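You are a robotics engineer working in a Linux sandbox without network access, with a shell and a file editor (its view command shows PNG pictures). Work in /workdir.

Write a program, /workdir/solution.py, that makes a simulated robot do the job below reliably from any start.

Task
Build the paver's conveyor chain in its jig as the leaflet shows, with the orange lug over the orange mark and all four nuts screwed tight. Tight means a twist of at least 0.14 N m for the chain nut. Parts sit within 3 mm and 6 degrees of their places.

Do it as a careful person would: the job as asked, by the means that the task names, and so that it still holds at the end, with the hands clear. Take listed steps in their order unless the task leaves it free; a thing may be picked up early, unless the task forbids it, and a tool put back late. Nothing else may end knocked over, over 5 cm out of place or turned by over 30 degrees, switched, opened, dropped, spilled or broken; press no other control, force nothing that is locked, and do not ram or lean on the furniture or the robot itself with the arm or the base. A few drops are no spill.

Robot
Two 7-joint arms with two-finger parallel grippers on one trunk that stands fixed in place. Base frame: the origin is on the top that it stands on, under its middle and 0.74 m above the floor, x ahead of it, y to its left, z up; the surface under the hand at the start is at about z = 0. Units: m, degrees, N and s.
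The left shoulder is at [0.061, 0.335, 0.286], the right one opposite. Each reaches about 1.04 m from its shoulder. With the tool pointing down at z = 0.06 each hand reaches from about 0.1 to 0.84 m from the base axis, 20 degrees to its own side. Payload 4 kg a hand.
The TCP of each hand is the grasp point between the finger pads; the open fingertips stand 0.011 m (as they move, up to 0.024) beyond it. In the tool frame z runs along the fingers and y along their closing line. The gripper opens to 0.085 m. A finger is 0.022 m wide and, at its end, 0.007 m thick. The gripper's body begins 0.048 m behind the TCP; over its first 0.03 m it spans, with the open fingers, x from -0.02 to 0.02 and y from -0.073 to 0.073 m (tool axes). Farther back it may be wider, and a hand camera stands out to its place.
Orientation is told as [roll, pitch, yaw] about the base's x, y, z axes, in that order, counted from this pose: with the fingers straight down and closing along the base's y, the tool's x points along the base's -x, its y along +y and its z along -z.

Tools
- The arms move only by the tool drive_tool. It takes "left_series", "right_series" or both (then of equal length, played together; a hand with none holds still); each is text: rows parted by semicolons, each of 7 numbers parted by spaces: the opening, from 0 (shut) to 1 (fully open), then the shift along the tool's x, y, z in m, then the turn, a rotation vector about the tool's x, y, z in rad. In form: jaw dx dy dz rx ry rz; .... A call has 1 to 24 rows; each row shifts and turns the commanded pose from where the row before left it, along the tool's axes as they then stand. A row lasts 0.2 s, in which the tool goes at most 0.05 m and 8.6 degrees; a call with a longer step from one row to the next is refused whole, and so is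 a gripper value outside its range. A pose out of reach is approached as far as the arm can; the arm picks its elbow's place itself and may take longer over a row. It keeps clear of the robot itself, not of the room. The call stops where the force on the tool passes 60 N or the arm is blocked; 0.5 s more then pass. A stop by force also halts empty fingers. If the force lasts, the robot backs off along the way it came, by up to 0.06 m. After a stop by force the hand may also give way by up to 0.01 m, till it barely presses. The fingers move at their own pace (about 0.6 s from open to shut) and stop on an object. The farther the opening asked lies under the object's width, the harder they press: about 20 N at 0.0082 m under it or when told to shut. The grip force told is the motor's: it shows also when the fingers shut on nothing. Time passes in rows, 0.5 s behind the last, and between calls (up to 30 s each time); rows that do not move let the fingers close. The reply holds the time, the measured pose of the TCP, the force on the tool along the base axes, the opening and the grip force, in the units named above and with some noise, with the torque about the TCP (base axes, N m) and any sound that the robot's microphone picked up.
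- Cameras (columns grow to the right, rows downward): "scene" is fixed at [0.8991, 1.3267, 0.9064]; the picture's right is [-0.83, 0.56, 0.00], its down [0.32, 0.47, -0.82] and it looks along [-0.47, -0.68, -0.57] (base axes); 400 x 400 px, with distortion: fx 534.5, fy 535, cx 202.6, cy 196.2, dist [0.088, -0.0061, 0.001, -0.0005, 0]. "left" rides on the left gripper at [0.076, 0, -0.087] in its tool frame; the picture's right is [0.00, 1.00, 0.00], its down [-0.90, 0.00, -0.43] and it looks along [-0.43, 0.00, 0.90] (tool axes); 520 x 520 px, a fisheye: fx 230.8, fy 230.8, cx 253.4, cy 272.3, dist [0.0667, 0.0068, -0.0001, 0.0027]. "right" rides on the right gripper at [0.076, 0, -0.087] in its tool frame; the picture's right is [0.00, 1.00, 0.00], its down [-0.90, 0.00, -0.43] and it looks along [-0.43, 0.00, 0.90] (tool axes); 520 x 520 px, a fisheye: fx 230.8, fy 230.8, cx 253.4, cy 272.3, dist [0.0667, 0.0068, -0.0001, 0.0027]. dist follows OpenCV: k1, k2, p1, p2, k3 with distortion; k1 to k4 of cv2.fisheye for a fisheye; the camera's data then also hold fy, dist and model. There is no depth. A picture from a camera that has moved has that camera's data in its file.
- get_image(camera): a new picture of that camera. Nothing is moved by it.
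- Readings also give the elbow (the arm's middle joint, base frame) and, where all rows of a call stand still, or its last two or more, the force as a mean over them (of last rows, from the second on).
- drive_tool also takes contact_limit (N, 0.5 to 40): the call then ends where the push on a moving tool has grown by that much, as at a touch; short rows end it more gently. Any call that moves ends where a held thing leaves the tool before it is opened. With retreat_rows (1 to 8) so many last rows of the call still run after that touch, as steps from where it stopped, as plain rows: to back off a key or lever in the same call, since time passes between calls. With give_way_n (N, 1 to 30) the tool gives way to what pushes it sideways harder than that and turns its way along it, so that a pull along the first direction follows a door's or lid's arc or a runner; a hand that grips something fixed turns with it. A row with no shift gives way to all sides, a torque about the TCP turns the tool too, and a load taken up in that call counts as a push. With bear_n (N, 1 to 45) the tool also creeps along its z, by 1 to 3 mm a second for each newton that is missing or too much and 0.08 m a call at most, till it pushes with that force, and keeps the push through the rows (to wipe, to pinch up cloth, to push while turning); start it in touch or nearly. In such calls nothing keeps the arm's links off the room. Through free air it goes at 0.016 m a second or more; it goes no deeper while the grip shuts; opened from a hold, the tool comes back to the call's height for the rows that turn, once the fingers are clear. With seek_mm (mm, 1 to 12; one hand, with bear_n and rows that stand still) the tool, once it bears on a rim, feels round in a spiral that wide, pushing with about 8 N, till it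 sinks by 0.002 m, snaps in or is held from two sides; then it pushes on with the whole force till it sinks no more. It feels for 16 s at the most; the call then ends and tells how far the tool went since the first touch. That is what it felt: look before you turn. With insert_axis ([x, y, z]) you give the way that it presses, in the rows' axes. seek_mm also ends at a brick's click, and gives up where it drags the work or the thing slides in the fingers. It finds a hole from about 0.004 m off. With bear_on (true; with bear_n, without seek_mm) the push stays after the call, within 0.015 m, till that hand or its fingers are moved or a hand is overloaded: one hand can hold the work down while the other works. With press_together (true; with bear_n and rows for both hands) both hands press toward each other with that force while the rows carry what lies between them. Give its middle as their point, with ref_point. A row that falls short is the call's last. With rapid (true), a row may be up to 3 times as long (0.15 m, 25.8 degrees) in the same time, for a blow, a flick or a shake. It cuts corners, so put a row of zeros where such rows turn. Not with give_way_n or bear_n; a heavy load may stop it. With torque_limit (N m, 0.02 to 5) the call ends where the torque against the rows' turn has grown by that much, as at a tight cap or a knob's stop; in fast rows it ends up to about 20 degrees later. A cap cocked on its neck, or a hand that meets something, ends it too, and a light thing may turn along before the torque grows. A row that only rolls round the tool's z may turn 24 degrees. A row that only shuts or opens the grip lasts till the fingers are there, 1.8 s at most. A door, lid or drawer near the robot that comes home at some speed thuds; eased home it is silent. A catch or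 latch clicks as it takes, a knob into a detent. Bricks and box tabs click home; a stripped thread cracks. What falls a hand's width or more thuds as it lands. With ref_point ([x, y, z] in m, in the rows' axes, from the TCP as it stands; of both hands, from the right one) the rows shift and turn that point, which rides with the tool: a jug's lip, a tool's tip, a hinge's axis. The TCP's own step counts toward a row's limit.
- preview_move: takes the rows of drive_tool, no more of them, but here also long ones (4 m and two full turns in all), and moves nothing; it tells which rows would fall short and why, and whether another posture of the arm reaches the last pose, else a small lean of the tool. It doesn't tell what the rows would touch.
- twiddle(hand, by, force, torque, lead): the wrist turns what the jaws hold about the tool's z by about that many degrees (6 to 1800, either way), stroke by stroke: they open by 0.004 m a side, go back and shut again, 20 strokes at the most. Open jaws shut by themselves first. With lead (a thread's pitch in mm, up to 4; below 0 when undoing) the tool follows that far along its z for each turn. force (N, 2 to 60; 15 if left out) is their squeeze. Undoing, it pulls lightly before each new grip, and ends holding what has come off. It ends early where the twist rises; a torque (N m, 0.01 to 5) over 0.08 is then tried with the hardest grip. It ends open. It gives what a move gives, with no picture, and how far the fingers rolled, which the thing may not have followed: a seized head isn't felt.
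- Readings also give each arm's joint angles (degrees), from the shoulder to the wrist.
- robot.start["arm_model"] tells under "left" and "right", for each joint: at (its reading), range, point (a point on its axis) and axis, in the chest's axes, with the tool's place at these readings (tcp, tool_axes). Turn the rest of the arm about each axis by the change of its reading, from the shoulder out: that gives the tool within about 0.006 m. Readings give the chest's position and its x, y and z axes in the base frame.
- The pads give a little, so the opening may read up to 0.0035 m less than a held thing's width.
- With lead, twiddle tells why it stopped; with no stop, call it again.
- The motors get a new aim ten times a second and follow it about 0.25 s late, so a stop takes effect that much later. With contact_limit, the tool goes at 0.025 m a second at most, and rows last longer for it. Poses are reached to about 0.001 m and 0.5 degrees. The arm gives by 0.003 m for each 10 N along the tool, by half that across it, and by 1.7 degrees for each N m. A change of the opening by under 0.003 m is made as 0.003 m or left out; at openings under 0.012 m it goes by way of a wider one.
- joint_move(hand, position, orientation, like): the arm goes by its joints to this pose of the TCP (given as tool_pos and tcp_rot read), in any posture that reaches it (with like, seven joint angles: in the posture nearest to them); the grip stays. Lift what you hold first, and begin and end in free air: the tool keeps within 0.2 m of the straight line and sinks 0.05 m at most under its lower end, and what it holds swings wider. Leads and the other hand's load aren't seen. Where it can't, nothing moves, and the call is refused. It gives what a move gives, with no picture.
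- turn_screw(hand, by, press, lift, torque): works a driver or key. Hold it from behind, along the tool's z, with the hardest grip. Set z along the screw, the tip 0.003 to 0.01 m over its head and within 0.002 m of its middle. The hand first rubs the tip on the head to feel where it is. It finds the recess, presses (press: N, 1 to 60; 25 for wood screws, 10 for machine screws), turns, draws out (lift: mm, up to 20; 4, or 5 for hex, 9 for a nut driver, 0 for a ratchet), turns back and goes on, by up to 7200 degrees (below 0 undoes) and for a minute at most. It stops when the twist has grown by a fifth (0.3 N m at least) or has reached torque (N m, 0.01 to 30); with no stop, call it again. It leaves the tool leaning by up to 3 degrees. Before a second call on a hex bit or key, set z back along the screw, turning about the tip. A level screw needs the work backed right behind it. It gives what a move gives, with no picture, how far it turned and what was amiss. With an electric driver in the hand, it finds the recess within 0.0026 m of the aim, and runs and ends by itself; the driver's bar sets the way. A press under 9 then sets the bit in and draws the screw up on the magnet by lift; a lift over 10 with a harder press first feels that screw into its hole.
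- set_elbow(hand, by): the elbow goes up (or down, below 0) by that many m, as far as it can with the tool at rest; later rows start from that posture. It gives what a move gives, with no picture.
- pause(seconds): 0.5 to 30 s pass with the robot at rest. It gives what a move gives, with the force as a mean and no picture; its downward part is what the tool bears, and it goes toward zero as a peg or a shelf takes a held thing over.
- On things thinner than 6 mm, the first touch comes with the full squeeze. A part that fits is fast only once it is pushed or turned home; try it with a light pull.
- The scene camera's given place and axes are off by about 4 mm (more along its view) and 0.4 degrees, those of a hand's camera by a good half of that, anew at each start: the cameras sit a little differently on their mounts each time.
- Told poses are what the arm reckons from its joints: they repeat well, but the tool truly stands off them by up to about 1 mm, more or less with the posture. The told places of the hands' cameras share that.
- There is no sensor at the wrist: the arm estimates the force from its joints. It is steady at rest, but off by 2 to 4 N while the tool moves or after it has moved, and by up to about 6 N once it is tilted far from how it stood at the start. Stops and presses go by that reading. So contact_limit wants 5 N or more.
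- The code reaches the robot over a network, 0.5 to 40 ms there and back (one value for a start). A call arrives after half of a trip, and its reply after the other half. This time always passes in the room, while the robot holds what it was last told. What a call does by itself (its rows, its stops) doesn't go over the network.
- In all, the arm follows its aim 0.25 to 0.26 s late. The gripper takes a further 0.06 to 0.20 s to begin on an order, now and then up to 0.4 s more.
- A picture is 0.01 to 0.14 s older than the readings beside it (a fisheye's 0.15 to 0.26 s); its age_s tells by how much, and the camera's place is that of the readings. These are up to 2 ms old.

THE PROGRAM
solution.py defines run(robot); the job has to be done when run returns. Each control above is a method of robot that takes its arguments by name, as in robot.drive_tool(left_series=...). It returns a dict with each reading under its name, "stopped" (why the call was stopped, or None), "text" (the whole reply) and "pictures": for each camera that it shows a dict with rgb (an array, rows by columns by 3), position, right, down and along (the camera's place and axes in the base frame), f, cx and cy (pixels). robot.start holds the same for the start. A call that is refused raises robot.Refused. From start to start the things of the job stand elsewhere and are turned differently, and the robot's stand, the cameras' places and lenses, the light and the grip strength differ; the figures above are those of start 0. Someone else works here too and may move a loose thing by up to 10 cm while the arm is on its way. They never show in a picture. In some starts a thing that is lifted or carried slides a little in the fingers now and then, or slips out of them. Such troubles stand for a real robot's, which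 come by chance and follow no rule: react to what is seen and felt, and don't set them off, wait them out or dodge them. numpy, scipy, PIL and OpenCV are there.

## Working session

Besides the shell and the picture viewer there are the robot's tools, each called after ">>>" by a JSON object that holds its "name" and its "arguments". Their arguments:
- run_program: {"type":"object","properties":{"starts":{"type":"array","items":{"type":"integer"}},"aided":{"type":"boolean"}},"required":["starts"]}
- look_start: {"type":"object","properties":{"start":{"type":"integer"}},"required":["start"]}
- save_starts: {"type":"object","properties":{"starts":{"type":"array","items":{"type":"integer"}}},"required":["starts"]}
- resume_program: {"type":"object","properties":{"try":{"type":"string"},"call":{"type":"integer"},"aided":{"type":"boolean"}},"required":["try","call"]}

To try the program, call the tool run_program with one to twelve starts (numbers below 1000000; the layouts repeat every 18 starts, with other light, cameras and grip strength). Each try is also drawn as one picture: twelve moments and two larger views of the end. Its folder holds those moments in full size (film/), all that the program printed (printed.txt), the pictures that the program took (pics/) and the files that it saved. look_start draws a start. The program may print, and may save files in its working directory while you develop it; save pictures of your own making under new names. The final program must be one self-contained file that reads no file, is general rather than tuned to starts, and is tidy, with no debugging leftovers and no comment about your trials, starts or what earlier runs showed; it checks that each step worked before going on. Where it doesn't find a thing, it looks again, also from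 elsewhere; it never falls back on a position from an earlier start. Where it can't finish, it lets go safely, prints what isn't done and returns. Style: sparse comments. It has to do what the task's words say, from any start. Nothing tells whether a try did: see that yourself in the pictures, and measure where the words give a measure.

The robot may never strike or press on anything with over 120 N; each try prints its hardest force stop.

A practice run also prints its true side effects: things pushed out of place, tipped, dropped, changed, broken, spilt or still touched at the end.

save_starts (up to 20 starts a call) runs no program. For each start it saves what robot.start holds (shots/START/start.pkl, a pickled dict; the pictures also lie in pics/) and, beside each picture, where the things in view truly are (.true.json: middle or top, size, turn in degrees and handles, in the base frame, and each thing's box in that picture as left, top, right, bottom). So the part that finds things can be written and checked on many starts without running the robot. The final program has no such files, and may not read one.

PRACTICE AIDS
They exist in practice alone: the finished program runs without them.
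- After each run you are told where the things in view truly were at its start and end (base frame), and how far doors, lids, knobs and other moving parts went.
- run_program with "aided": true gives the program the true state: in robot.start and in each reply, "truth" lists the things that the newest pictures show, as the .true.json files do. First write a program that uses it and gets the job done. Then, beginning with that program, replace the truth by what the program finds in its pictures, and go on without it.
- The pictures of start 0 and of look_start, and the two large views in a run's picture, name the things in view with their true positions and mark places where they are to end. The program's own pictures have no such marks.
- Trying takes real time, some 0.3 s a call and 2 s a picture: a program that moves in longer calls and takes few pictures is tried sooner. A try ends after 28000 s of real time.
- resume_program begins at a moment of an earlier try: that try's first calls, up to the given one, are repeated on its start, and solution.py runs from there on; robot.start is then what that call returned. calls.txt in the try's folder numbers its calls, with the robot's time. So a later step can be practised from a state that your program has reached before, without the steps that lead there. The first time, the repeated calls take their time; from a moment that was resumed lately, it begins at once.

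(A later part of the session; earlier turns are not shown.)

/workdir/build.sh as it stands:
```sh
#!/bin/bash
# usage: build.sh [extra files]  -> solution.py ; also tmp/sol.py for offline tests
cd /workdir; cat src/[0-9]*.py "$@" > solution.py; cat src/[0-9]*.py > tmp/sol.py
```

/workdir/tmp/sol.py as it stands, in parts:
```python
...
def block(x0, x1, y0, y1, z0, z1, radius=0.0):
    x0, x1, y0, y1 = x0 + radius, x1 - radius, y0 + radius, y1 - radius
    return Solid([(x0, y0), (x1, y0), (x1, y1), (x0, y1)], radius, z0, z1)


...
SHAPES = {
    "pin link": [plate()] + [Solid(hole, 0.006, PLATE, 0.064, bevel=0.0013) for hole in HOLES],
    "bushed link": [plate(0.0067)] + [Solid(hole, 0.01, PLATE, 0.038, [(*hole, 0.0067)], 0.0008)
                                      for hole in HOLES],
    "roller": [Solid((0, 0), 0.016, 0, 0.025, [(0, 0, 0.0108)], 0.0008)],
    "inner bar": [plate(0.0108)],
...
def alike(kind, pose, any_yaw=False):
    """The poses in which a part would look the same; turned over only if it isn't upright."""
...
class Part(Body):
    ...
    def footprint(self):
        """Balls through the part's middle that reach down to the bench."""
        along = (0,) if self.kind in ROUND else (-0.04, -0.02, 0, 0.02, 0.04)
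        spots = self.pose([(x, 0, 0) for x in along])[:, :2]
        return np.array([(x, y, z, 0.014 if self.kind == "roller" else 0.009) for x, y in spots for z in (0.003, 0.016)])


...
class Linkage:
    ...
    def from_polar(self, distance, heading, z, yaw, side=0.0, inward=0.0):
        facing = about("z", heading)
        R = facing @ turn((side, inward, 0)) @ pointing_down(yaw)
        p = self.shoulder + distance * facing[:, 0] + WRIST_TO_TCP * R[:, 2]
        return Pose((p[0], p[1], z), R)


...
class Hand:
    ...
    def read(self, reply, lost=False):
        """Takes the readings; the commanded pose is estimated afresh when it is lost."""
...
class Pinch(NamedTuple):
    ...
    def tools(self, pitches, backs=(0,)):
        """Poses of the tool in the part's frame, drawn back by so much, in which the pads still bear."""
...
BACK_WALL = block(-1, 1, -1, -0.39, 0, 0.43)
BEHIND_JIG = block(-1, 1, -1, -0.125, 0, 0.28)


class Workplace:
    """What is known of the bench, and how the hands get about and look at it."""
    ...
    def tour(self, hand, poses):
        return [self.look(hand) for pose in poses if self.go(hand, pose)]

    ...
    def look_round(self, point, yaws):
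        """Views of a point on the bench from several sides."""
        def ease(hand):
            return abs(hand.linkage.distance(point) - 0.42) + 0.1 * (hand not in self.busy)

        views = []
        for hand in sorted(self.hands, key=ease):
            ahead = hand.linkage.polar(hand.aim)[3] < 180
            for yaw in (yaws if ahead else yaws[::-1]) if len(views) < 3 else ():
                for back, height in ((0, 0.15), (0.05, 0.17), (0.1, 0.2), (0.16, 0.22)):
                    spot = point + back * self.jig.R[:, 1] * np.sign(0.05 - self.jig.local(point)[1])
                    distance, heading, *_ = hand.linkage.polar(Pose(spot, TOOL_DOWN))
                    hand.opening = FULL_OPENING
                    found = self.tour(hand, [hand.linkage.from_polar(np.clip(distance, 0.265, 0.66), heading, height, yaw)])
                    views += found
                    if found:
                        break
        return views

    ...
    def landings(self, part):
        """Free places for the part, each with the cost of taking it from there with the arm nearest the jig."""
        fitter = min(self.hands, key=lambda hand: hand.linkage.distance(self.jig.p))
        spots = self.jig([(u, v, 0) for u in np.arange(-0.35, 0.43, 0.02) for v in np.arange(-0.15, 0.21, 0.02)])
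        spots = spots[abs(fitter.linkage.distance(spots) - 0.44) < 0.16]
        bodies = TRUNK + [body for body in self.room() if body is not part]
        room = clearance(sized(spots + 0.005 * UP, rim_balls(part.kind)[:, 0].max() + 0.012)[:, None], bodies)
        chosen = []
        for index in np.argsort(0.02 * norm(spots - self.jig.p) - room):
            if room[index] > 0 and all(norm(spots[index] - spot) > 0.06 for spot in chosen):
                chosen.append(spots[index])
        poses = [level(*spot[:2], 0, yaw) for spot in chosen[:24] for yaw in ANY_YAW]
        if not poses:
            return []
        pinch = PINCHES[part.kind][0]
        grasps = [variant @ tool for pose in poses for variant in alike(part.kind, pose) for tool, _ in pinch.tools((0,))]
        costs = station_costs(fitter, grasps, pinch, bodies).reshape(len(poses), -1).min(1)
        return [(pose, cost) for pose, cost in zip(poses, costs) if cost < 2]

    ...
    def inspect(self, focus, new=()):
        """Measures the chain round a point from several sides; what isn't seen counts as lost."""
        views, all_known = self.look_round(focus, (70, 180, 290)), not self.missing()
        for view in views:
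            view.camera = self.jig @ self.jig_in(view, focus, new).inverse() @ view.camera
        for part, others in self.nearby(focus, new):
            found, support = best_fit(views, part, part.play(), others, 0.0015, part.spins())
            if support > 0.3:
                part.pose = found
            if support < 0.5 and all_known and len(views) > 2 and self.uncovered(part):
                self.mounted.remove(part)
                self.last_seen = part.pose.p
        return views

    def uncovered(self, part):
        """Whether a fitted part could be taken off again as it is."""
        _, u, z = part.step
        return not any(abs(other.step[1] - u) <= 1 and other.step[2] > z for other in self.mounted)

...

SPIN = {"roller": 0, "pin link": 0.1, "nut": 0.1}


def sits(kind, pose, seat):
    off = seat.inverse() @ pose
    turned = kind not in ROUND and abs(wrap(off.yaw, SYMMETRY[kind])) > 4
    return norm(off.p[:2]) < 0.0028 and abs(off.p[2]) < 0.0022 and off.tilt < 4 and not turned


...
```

```bash
cd /workdir; sed -n 311,620p src/50_job.py; cat dev/dbg.py
```

```text
            self.loose += [found for found in self.search([view], self.missing()) if self.measure_loose(view, found)]
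        if part not in self.loose or norm(part.pose.p - plan.source.p) > 0.008:
            raise Trouble(f"the {part.kind} has moved")
        grasp = part.pose @ plan.tool
        if station_costs(hand, [grasp], pinch, TRUNK + self.room())[0] == np.inf:
            raise Trouble(f"something is in the way of the {part.kind}")
        self.loose.remove(part)
        hand.shunned.append(grasp)
        why = hand.lower(grasp, limit=10)
        require(hand.pose.p[2] > grasp.p[2] + 0.002 and why, f"reaching for the {part.kind}")
        if why:
            hand.drive([hand.aim.shifted(0.0015 * UP)])
        hand.jaws(0)
        self.plan, held = plan, hand.pose.inverse() @ part.pose
        held.p[1] = plan.tool.inverse().p[1]
        self.hold(held)
        self.check_grip()
        hand.shunned.pop()
        if part.kind in ROUND and plan.target is not None:
            self.measure_taken(self.look(hand))
        self.lift()

    def hold(self, pose):
        self.held = pose
        self.plan.hand.load = carried(pose, rim_balls(self.plan.part.kind)[::2])

    def drag(self, plan):
        hand, part = plan.hand, plan.part
        hand.opening, self.last_seen = 0, part.pose.p + plan.target.p
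        if not self.approach(hand, plan.tool):
            part.misses += 1
            raise Trouble(f"there is no way to the {part.kind}")
        self.loose.remove(part)
        hand.shunned.append(plan.tool)
        if hand.lower(plan.tool.shifted(-0.008 * UP), [0.008, 0.004], limit=6):
            hand.drive([hand.aim.shifted(k / 8 * plan.target.p) for k in range(9)], bear_n=9)

    def lift(self, threaded=True):
        """Lifts the held part: off a pin it is undone or drawn by feel."""
        hand, part = self.plan.hand, self.plan.part
        pose = hand.pose @ self.held
        on_chain = pose.p[2] < 0.075 and (abs(self.jig.local(pose.p)[:2]) < (0.2, 0.02)).all()
        if threaded and on_chain and part.kind == "nut" and pose.p[2] > 0.056 and pose.tilt < 15:
            for _ in range(5):
                if hand.twiddle(-1, 0.5)[1] or hand.pose(self.held.p)[2] > 0.076:
                    break
            hand.jaws(0)
        require(hand.rise(**({"contact_limit": 25} if on_chain else {})), f"lifting the {part.kind}")
        self.check_grip()

    def holding(self):
        hand = self.plan.hand
        return hand.opening == 0 and abs(hand.width - self.plan.pinch.width) < 0.004

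    def check_grip(self):
        if not self.holding():
            raise Trouble(f"the {self.plan.part.kind} is not in the fingers")

    def release(self):
        plan, self.plan = self.plan, None
        self.last_seen = plan.hand.pose.p
        plan.hand.jaws(max(plan.pinch.opening, plan.hand.width + 0.008))
        plan.hand.load = plan.hand.load[:0]
        require(plan.hand.rise(), "drawing the hand back")

    def put_down(self):
        """Stands the held part on a free spot, or lowers it where it is if there is no way to one."""
        hand, part = self.plan.hand, self.plan.part
        landings, goal = self.landings(part), None
        for _ in range(6 if landings else 0):
            plan = with_landing(self.plan._replace(tool=self.held.inverse()), landings, TRUNK + self.room())
            if plan.cost < np.inf and self.approach(hand, plan.target @ plan.tool):
                goal = plan.target @ plan.tool
                break
        hand.lower((goal or hand.aim.shifted(-lowest(hand.shape(hand.aim)) * UP)).shifted(-0.0005 * UP), limit=8)
        kept = self.holding()
        self.release()
        if goal and kept and plan.target.tilt < 30:
            part.pose = Pose(plan.target.p * (1, 1, 0), turn(swing(plan.target.R[:, 2], UP)) @ plan.target.R)
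            part.staged = True
            self.loose.append(part)

    # ---- fitting parts

    def sight(self, attempt):
        """Carries the part to where the camera sees both it and its place."""
        hand, goal = self.plan.hand, self.plan.target @ self.held.inverse()
        hover = hand.hover(goal)
        for (ahead, aside), side in itertools.product(((0.045, 0.03), (0.02, 0.04), (0, 0.05), (0, 0)), (1, -1)):
            offset = hover.heading @ (ahead, aside * side * (-1) ** attempt, 0)
            if self.go(hand, hover.shifted(offset), then=[hover, goal]):
                return self.look(hand)
        hand.shunned.append(goal)
        raise Trouble("there is no way to the jig")

    def fit_held(self, view, starts, freedom, windows):
        """The best fit of the held part from these poses, with the freedom in level axes along the fingers."""
        return max((fit([view], Part(self.plan.part.kind, start), freedom, axes=view.tool.heading, windows=windows)
                    for start in starts), key=lambda found: found[1])

    def measure_taken(self, view):
        """Finds a round part in the shut fingers while it still stands, and so its height is known."""
        taken, freedom = view.tool @ self.held, (0.003, 0.001, 0, 0, 0, SPIN[self.plan.part.kind])
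        aside = [taken.shifted(x * view.tool.heading[:, 0]) for x in (-0.004, -0.002, 0.002, 0.004)]
        pose, support = favoured(*(self.fit_held(view, starts, freedom, (4, 2, 1.5, 1.5))
                                   for starts in ([taken], aside)))
        if support > 0.4:
            self.hold(view.tool.inverse() @ pose)

    def measure_held(self, view):
        """Finds the part in the fingers: as it was taken, unless it has clearly slid or swung."""
        self.check_grip()
        part, taken = self.plan.part, view.tool @ self.held
        spin = SPIN.get(part.kind, 0.02)
        if part.kind in ROUND:
            pose, support = self.fit_held(view, [taken.shifted(z * UP) for z in (0, -0.003, -0.006, 0.002)],
                                          (0, 0.001, 0.003, 0, 0, spin), (4, 2, 1.5, 1.5))
            sunk, sight = taken.p[2] - pose.p[2], view.camera.p - pose.p
            if sunk < 0.002:
                pose = pose.shifted(sunk * sight / sight[2])
            elif part.kind == "nut":
                self.hold(view.tool.inverse() @ pose)
                raise Trouble("the nut has slid in the fingers")
        else:
            pivot = view.tool @ Pose((fingertip(self.plan.pinch.width) - 0.004) * UP)
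            slid = [pivot @ Pose((x, 0, z), about("y", pitch)) @ pivot.inverse() @ taken
                    for x in (-0.005, 0.005) for z in (0, 0.005) for pitch in (-20, -7, 7, 20)]
            pose, support = favoured(
                self.fit_held(view, [taken], (0.003, 0.001, 0.0005, 0.005, 0.02, spin), (8, 4, 2, 1.5, 1.5)),
                self.fit_held(view, slid, (0.01, 0.001, 0.005, 0.005, 0.3, spin), (12, 8, 4, 2, 1.5, 1.5)))
        if support < 0.3:
            raise Trouble(f"the {part.kind} is not seen in the fingers")
        part.pose = pose
        self.hold(view.tool.inverse() @ pose)

    def mount(self, kind, u, z):
        plan, hand, part = self.plan, self.plan.hand, self.plan.part
        for attempt in range(2):
            view = self.sight(attempt)
            self.measure_held(view)
            self.track_chain(view, plan.target.p, [part])
            seat = self.seat(kind, u, z)
            spin = part.pose.yaw - seat.yaw
            seat = seat @ level(0, 0, 0, spin if kind in ROUND else 180 * round(spin / 180))
            goal = seat @ self.held.inverse()
            slanted = kind == "nut" and goal.tilt < 175
            if slanted or station_costs(hand, [goal], plan.pinch, TRUNK + self.room())[0] == np.inf:
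                raise Trouble(f"the {kind} can't be fitted as it is held")
            home = self.screw(hand, goal) if kind == "nut" else self.slide(hand, goal, np.array(RIMS[kind]) - z)
            if home is not None:
                self.release()
                if not home:
                    raise Trouble(f"the {kind} may not have gone home")
                self.tightened = (kind, u, z)
                return self.confirm(hand, Part(kind, seat), u, z)
            self.check_grip()
            self.lift(threaded=False)
        hand.shunned.append(goal)
        self.put_down()
        self.inspect(seat.p)
        raise Trouble(f"the {kind} does not go on")

    def slide(self, hand, goal, rims):
        """Lowers the part over its pins or into its pocket. Tells if it went home; None if it missed."""
        def short():
            return hand.pose.p[2] - goal.p[2]

        if hand.lower(goal, rims) and self.holding():
            if short() > rims[-1] - 0.0035:
                return None
            if short() > 0.002:
                hand.drive(straight(hand.aim, Pose(hand.aim.p * (1, 1, 0) + goal.p * UP, hand.aim.R)),
                           contact_limit=15, give_way_n=3)
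        return self.holding() and short() < 0.0025

    def screw(self, hand, goal):
        """Starts the nut on its thread and runs it down. Tells if it is tight; None if it missed the pin."""
        hand.lower(goal.shifted(0.006 * UP), [0.008, 0.004], limit=6)
        (*axis, bottom), left = hand.pose(self.held.p), THREAD_LENGTH
        if not (-0.003 < bottom - NUT_SEAT - THREAD_LENGTH < 0.001 and self.holding()):
            return None
        for _ in range(6):
            turns, why = hand.twiddle(1, 0.25)
            left -= LEAD * turns
            if why:
                return "twist" in why and left < 0.001
            height = np.clip(hand.pose.p[2] - goal.p[2], 0.001, max(left, 0) + 0.002)
            hand.drive(straight(hand.aim, Pose((*axis, goal.p[2] + height), hand.pose.heading @ TOOL_DOWN)))
        return False

    def confirm(self, hand, part, u, z):
        """Looks at the part that was let go, and from all sides at a link or where there is doubt."""
        view = self.look(hand)
        self.track_chain(view, part.pose.p, [part])
        if "link" in part.kind or not self.seated([view], part, u, z):
            if not self.seated(self.inspect(part.pose.p, [part]), part, u, z):
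                raise Trouble(f"the {part.kind} is not seen in its place")
        self.loose.append(part)

    def seated(self, views, part, u, z):
        seat, others = self.seat(part.kind, u, z), [Body(DECK, self.jig), *self.mounted]
        part.pose = level(*seat.p, part.pose.yaw)
        part.pose, support = best_fit(views, part, part.play(), others, 0.0015, spins=part.spins())
        free, better = fit(views, part, part.play() + (0, 0, 0.004, 0.05, 0.05, 0), others,
                           windows=(6, 4, 2.5, 1.5, 1.5))
        return support > (0.5 if "link" in part.kind else 0.55) and sits(part.kind, free if better > support + 0.1 else part.pose, seat)

    # ---- the whole job

    def free_hands(self):
        if self.plan is not None:
            if self.holding() and not self.plan.hand.rise(contact_limit=25):
                self.put_down()
            else:
                self.release()
        for hand in self.busy:
            hand.rise()

    def adopt(self, step, seat):
        """Counts a part that sits in this step's place as fitted."""
        kind = step[0]
        for part in self.loose:
            if part.kind == kind and sits(kind, part.pose, seat) and (kind != "nut" or self.tightened == step):
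                self.loose.remove(part)
                part.pose, part.step = level(*part.pose.p[:2], seat.p[2], part.pose.yaw), step
                self.mounted.append(part)
                return True
        return False

    def advance(self, step):
        """Does the next thing that this step needs; False if its part is nowhere to be found."""
        self.free_hands()
        kind, seat = step[0], self.seat(*step)
        if self.adopt(step, seat):
            return True
        if kind in self.missing() and not self.in_the_way(kind):
            return self.hunt(kind, seat)
        self.tightened = None
        plan = self.choose(kind, seat)
        if plan.pinch is FINGERTIPS:
            self.drag(plan)
        elif plan.target is None:
            self.fetch(plan)
            self.put_down()
        else:
            self.fetch(plan)
            self.mount(*step)
        return True

    def build(self):
        self.learn()
        self.last_seen, tries = self.jig.p, dict.fromkeys(RECIPE, 0)
        while self.remaining():
            step = self.remaining()[0]
            tries[step] += 1
            if tries[step] > 40:
                raise Trouble(f"the {step[0]} would not go on")
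            try:
                if not self.advance(step):
                    break
                if not self.remaining():
                    self.inspect(self.jig.p)
            except (Trouble, self.robot.Refused) as trouble:
                print(f"Trying again: {trouble}.")
        else:
            return
        raise Trouble(f"a {step[0]} is not to be found")

    def finish(self):
        """Lets go of whatever is held and takes the hands away."""
        for _ in range(3):
            try:
                self.free_hands()
                for hand in self.busy[:] if self.jig else []:
                    self.park(hand)
                return
            except (Trouble, self.robot.Refused) as trouble:
                print(f"Trying again: {trouble}.")


def run(robot):
    job = Job(robot)
    try:
        job.build()
        print("The chain is built and its nuts are tight.")
    except (Trouble, robot.Refused) as trouble:
        left = ", ".join(kind for kind, _, _ in job.remaining())
        print(f"Not done: {trouble}. Still to be fitted: {left}.")
    job.finish()


# ---- dev only
import pickle as _pk, time as _tm
np.set_printoptions(precision=2,suppress=True,linewidth=200)
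_LOG=open('dbg.txt','w');_N=[0];_JOB=[None];_LAST=[{}];_CALLS=[0];_STATES={};_TRUTH=[None];_DROP=_NOSCREW=0
def dbg(*a):
    print(f"{_LAST[0].get('time_s',0):6.1f}",*a,file=_LOG,flush=True)
def _rel(a,b):
    d=a.inverse()@b;return f'{d.p*1e3} {np.degrees(turn_vector(d.R))}'
def _wrap(cls,name,after=None,before=None):
    f=getattr(cls,name)
    def g(self,*a,**k):
        if before:before(self,*a,**k)
        try: r=f(self,*a,**k)
        except Trouble as e:
            if not hasattr(e,'told'): dbg('  TROUBLE in',name,':',e);e.told=1
            raise
        if after:after(self,r,*a,**k)
        return r
    setattr(cls,name,g)
def _init(self,r,robot):_JOB[0]=self
_wrap(Job,'__init__',_init)
_View0=View.__init__
def _vi(self,picture,h=None):
    _View0(self,picture,h);self.args=h and (picture,(h.pose.p,h.pose.R),h.width,np.array(h.mount_error),(h.mount.p,h.mount.R))
View.__init__=_vi
_P=lambda p:(p.p,p.R)
_B=lambda b:([(x.corners,x.radius,x.z0,x.z1,x.bores,x.bevel) for x in b.solids],_P(b.pose))
_val=lambda h,k:np.array(_LAST[0].get(f'{h.name}_{k}',0))
def _look(self,v,hand):
    _N[0]+=1;v.n=_N[0];pic=dict(v.args[0]);pic['rgb']=cv2.imencode('.png',np.asarray(pic['rgb']))[1]
    _pk.dump(dict(pic=pic,tool=v.args[1],opening=v.args[2],mount=v.args[3],nominal=v.args[4],hand=hand.name,q=_val(hand,'joint angles'),call=_CALLS[0],jig=self.jig and _P(self.jig),
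        leaflet=self.leaflet and _P(self.leaflet.pose),rack=[_B(b) for b in self.rack],
        loose=[(p.kind,*_P(p.pose)) for p in self.loose],mounted=[(p.kind,*_P(p.pose)) for p in self.mounted],truth=_TRUTH[0]),open(f'v{v.n:03d}.pkl','wb'))
    dbg('  look',v.n,hand.name,hand.pose.p*1e3,'w',round(hand.width*1e3,1),'call',_CALLS[0])
_wrap(Workplace,'look',_look)
_fit0=fit;_FITS=[];_QUIET=[0]
def fit(views,body,freedom,*a,**k):
    pose,s=_fit0(views,body,freedom,*a,**k);kind=getattr(body,'kind','jig')
    if not _QUIET[0]:
        _FITS.append((getattr(views[0],'n',0),kind,_P(body.pose),_P(pose),s))
        dbg('     fit',kind,body.pose.p*1e3,_rel(body.pose,pose),f'{s:.2f}')
    return pose,s
def _quiet(cls,name):
    f=getattr(cls,name)
    def g(*a,**k):
        _QUIET[0]+=1
        try:return f(*a,**k)
        finally:_QUIET[0]-=1
    setattr(cls,name,g)
_quiet(StraySearch,'find')
_bf0=best_fit
def best_fit(views,body,*a,**k):
    _QUIET[0]+=1
    try:pose,s=_bf0(views,body,*a,**k)
    finally:_QUIET[0]-=1
    if not _QUIET[0]:
        _FITS.append((getattr(views[0],'n',0) if views else 0,'B'+body.kind,_P(body.pose),_P(pose),s))
        dbg('     fit best',len(views),body.kind,body.pose.p*1e3,_rel(body.pose,pose),f'{s:.2f}')
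    return pose,s
_wrap(Workplace,'inspect',lambda s,r,*a:dbg('  inspected; mounted',len(s.mounted)),lambda s,*a:dbg(' inspect'))
_wrap(Job,'seated',lambda s,r,v,p,*a:r or dbg('  DOUBT',p.kind,len(v)))
_rng=np.random.default_rng();_drive0=Hand.drive
def _dropdrive(s,poses,**o):
    j=_JOB[0]
    if _DROP and not o and len(poses)>2 and j.plan and j.plan.hand is s and j.holding() and _rng.random()<_DROP:
        k=int(_rng.integers(min(len(poses)-2,21)));rows=s.rows(poses[:k+3]);key,=rows;R=rows[key].split('; ')
        R[k:]=[' '.join(['%.4f'%min((s.width+.012)/.085,1)]+r.split()[1:]) for r in R[k:]]
        s.read(s.robot.drive_tool(**{key:'; '.join(R)}),lost=True);s.jaws(0);dbg('  FORCED DROP',j.plan.part.kind,s.pose.p*1e3)
        return 'dropped'
    return _drive0(s,poses,**o)
Hand.drive=_dropdrive
_tw0=Hand.twiddle;_cf0=Job.confirm
Hand.twiddle=lambda s,*a:(6,'twist') if _NOSCREW else _tw0(s,*a)
Job.confirm=lambda s,h,p,*a:s.loose.append(p) if _NOSCREW and p.kind=='nut' else _cf0(s,h,p,*a)
_wrap(StraySearch,'find',lambda s,r,kind,c,*a:dbg('   stray',kind,c*1e3,[v.n for v in s.views],r and (r.pose.p*1e3,'tilt %.0f'%r.pose.tilt,'score %.2f'%r.score)))
_cal0=calibrate
def calibrate(v,b):
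    r=_cal0(v,b);dbg('calib',len(v),r[0]*1e3,r[1].p*1e3,round(r[1].yaw,2),round(r[2],2));return r
def _drive(self,r,poses,**o):
    if o or r or 1<len(poses)<4:
        dbg('    drive',len(poses),'z %.1f'%(poses[-1].p[2]*1e3),'miss',(self.pose.p-poses[-1].p)*1e3,np.degrees(turn_vector(self.pose.R@poses[-1].R.T)),'F',_val(self,'wrist_force'),'w %.1f'%(self.width*1e3),('STOP '+r) if r else '')
_wrap(Hand,'drive',_drive)
_wrap(Hand,'jaws',lambda s,r,o:dbg('    jaws',round(o,3),'w %.1f'%(s.width*1e3),_val(s,'grip_force'),'F',_val(s,'wrist_force')))
_wrap(Hand,'travel',lambda s,r,g,*a:r or dbg('    NO WAY',s.name,g.p,s.linkage.polar(g)))
_wrap(Job,'choose',lambda s,r,*a:dbg(' plan',r.hand.name,r.part.pose.p*1e3,'tilt %.0f'%r.part.pose.tilt,'cost %.1f'%r.cost,'pitch %.0f'%(180-r.tool.tilt),'pinch',(PINCHES[r.part.kind]+[FINGERTIPS]).index(r.pinch),'DRAG %s'%r.target.p if r.pinch is FINGERTIPS else '','STAGING' if r.target is None else ''))
_wrap(Job,'learn',lambda s,r:dbg(' learnt; missing',s.missing(),'leaflet',s.leaflet is not None))
_wrap(Job,'put_down',lambda s,r:dbg(' PUT DOWN',s.loose[-1].kind,s.loose[-1].pose.p*1e3))
_wrap(Job,'measure_taken',lambda s,r,v:dbg('   taken',_rel(s.plan.tool.inverse(),s.held)))
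_wrap(Job,'measure_held',lambda s,r,v:dbg('   held',_rel(s.plan.tool.inverse(),s.held)))
_CUR=[None]
def _dump(s,a):
    if _CUR[0]==a:return
    _CUR[0]=a
    i=RECIPE.index(a);dbg('STEP',i,*a,'call',_CALLS[0])
    _STATES[i]=dict(call=_CALLS[0],step=i,jig=_P(s.jig),furniture=[_B(b) for b in s.furniture],rack=[_B(b) for b in s.rack],leaflet=s.leaflet and _P(s.leaflet.pose),
        loose=[(p.kind,*_P(p.pose)) for p in s.loose],
        mounted=[(p.kind,*_P(p.pose)) for p in s.mounted],steps=[p.step for p in s.mounted],busy=[h.name for h in s.busy],
        mounts={h.name:_P(h.mount) for h in s.hands},hands={h.name:(h.mount_error,_P(h.aim),h.opening) for h in s.hands},start={k:v for k,v in s.robot.start.items() if k in('arm_model','chest position','chest axes')})
    _pk.dump(_STATES,open('states.pkl','wb'));_pk.dump(_FITS,open('fits.pkl','wb'))
_wrap(Job,'advance',before=_dump)
_wrap(Job,'hunt',before=lambda s,k,h:dbg(' HUNT',k,s.last_seen*1e3))
_RESUME=_TEST=None
for _n in('mount','fetch','free_hands','finish','confirm','drag'):_wrap(Job,_n)
_run0=run
def run(robot):
    class R:
        start=dict(robot.start);Refused=robot.Refused
        def __getattr__(s,n):
            f=getattr(robot,n)
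            def g(**k):
                _CALLS[0]+=1
                try:r=f(**k)
                except robot.Refused as e:dbg('    REFUSED',n,e);raise
                if 'left_tool_pos' in r:_LAST[0]=r
                if n=='get_image':_TRUTH[0]=r.get('truth')
                if n!='twiddle' and 'sound' in r.get('text',''):dbg('    SOUND',[l for l in r['text'].split('\n') if 'sound' in l])
                if n=='preview_move' and ('fall short' in r['text'] or 'no clear' in r['text']):dbg('    preview',r['text'][:150].replace('\n',' '))
                if n=='twiddle':
                    h=k['hand'];dbg('   ',n,k,r[h+'_tool_pos'],r[h+'_tcp_rot'],r[h+'_grip_width'],r['stopped'],'|',[l for l in r['text'].split('\n') if not l.startswith(('left_','right_','chest','time_s'))])
                return r
            return g
    if _RESUME:
        S=_pk.loads(_RESUME);R.start.update(S['start']);_CALLS[0]=S['call']
        def learn(s):
            B=lambda l:[Body([Solid(*x) for x in b],Pose(*p)) for b,p in l]
            s.jig=Pose(*S['jig']);s.furniture=B(S['furniture']);s.rack=B(S['rack']);s.leaflet=S['leaflet'] and Body(LEAFLET,Pose(*S['leaflet']))
            s.loose=[Part(k,Pose(p,R_)) for k,p,R_ in S['loose']];s.mounted=[Part(k,Pose(p,R_)) for k,p,R_ in S['mounted']]
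            for p,st in zip(s.mounted,S.get('steps',RECIPE)):p.step=st
            s.busy=[h for h in s.hands if h.name in S['busy']];s.last_seen=s.jig.p
            for h in s.hands:h.mount=Pose(*S['mounts'][h.name]) if 'mounts' in S else Pose((.0757,0,-.0867),h.mount.R)
            for h in s.hands:h.mount_error,a,h.opening=S['hands'][h.name];h.aim=Pose(*a);h.agreed=8
        Job.learn=learn;_rem=Job.remaining
        if _TEST:
            j=Job(R());learn(j)
            return _TEST(j)
        Job.remaining=lambda s:[a for a in _rem(s) if RECIPE.index(a)<S['until']]
    t=_tm.time()
    try:_run0(R())
    finally:dbg('END real',round(_tm.time()-t));_pk.dump(_FITS,open('fits.pkl','wb'))
```

```bash
cd /workdir; cp -r src bak/src_v6; awk 'length>120{print FILENAME": "FNR": "length}' src/*.py; cat tmp/ss.py; ls runs | awk -F_ '{print $1}' | sort -u | tr '\n' ' '; grep -h -B3 "DOUBT .*link" runs/01[5-9]*/dbg.txt | cut -c1-170 | head -40
```

```text
src/25_find.py: 158: 121
src/50_job.py: 145: 124
src/50_job.py: 193: 122
src/50_job.py: 516: 136
import re,glob,sys,collections,numpy as np
S=collections.defaultdict(list)
for d in sorted(glob.glob(f'/workdir/runs/{sys.argv[1]}_*')):
    L=open(d+'/dbg.txt').read().split('\n')
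    for i,l in enumerate(L[:-2]):
        g=re.search(r'fit best (\d) ([a-z ]+) \[.* ([\d.]+)$',l)
        if g and re.search(r'  fit '+g[2]+r' \[',L[i+1]) and ('STEP' in L[i+2] or 'DOUBT' in L[i+2] or 'inspect' in L[i+2]):S[g[2],int(g[1])].append((float(g[3]),d[-2:],'D' if 'DOUBT' in L[i+2] else ''))
for k in S:print(k,len(S[k]),'median',np.median([s[0] for s in S[k]]),sorted(S[k])[:6],[s for s in S[k] if s[2]])
002 003 004 005 006 007 008 009 010 011 012 013 014 015 016 017 018 019 
```

```bash
cd /workdir; python - <<'E'
import re
def sub(f,a,b,n=1):
    s=open(f).read();assert s.count(a)>=1,(f,a);
    if n==1: assert s.count(a)==1,(f,a,s.count(a))
    open(f,'w').write(s.replace(a,b))
J='src/50_job.py'
sub(J,'''SPIN = {"roller": 0, "pin link": 0.1, "nut": 0.1}


def sits''','def sits')
sub(J,'''BEHIND_JIG = block(-1, 1, -1, -0.125, 0, 0.28)
''','''BEHIND_JIG = block(-1, 1, -1, -0.125, 0, 0.28)
SPIN_IN_GRIP = {**dict.fromkeys(SHAPES, 0.02), "roller": 0, "pin link": 0.1, "nut": 0.1}
LEAST_SUPPORT = {**dict.fromkeys(SHAPES, 0.55), "pin link": 0.45, "bushed link": 0.45}
''')
sub(J,'SPIN[self.plan.part.kind]','SPIN_IN_GRIP[self.plan.part.kind]')
sub(J,'SPIN.get(part.kind, 0.02)','SPIN_IN_GRIP[part.kind]')
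sub(J,'''            if support < 0.5 and all_known and len(views) > 2 and self.uncovered(part):''',
'''            if support < LEAST_SUPPORT[part.kind] - 0.05 and all_known and len(views) > 2 and self.uncovered(part):''')
sub(J,'''        return support > (0.5 if "link" in part.kind else 0.55) and sits(part.kind, free if better > support + 0.1 else part.pose, seat)
''','''        pose = free if better > support + 0.1 else part.pose
        return support > LEAST_SUPPORT[part.kind] and sits(part.kind, pose, seat)
''')
sub(J,'self.tightened','self.driven_home',0)
sub(J,'''                    found = self.tour(hand, [hand.linkage.from_polar(np.clip(distance, 0.265, 0.66), heading, height, yaw)])
''','''                    pose = hand.linkage.from_polar(np.clip(distance, 0.265, 0.66), heading, height, yaw)
                    found = self.tour(hand, [pose])
''')
sub(J,'''        grasps = [variant @ tool for pose in poses for variant in alike(part.kind, pose) for tool, _ in pinch.tools((0,))]
''','''        grasps = [variant @ tool for pose in poses for variant in alike(part.kind, pose)
                  for tool, _ in pinch.tools((0,))]
''')
sub('src/25_find.py','''        return np.array([(x, y, z, 0.014 if self.kind == "roller" else 0.009) for x, y in spots for z in (0.003, 0.016)])
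''','''        radius = 0.014 if self.kind == "roller" else 0.009
        return np.array([(x, y, z, radius) for x, y in spots for z in (0.003, 0.016)])
''')
E
awk 'length>120{print FILENAME": "FNR": "length}' src/*.py; ./build.sh dev/dbg.py; python -m pyflakes tmp/sol.py 2>&1 | head; python -c "import ast;ast.parse(open('solution.py').read())"
```

```text
python3.13: No module named pyflakes
```

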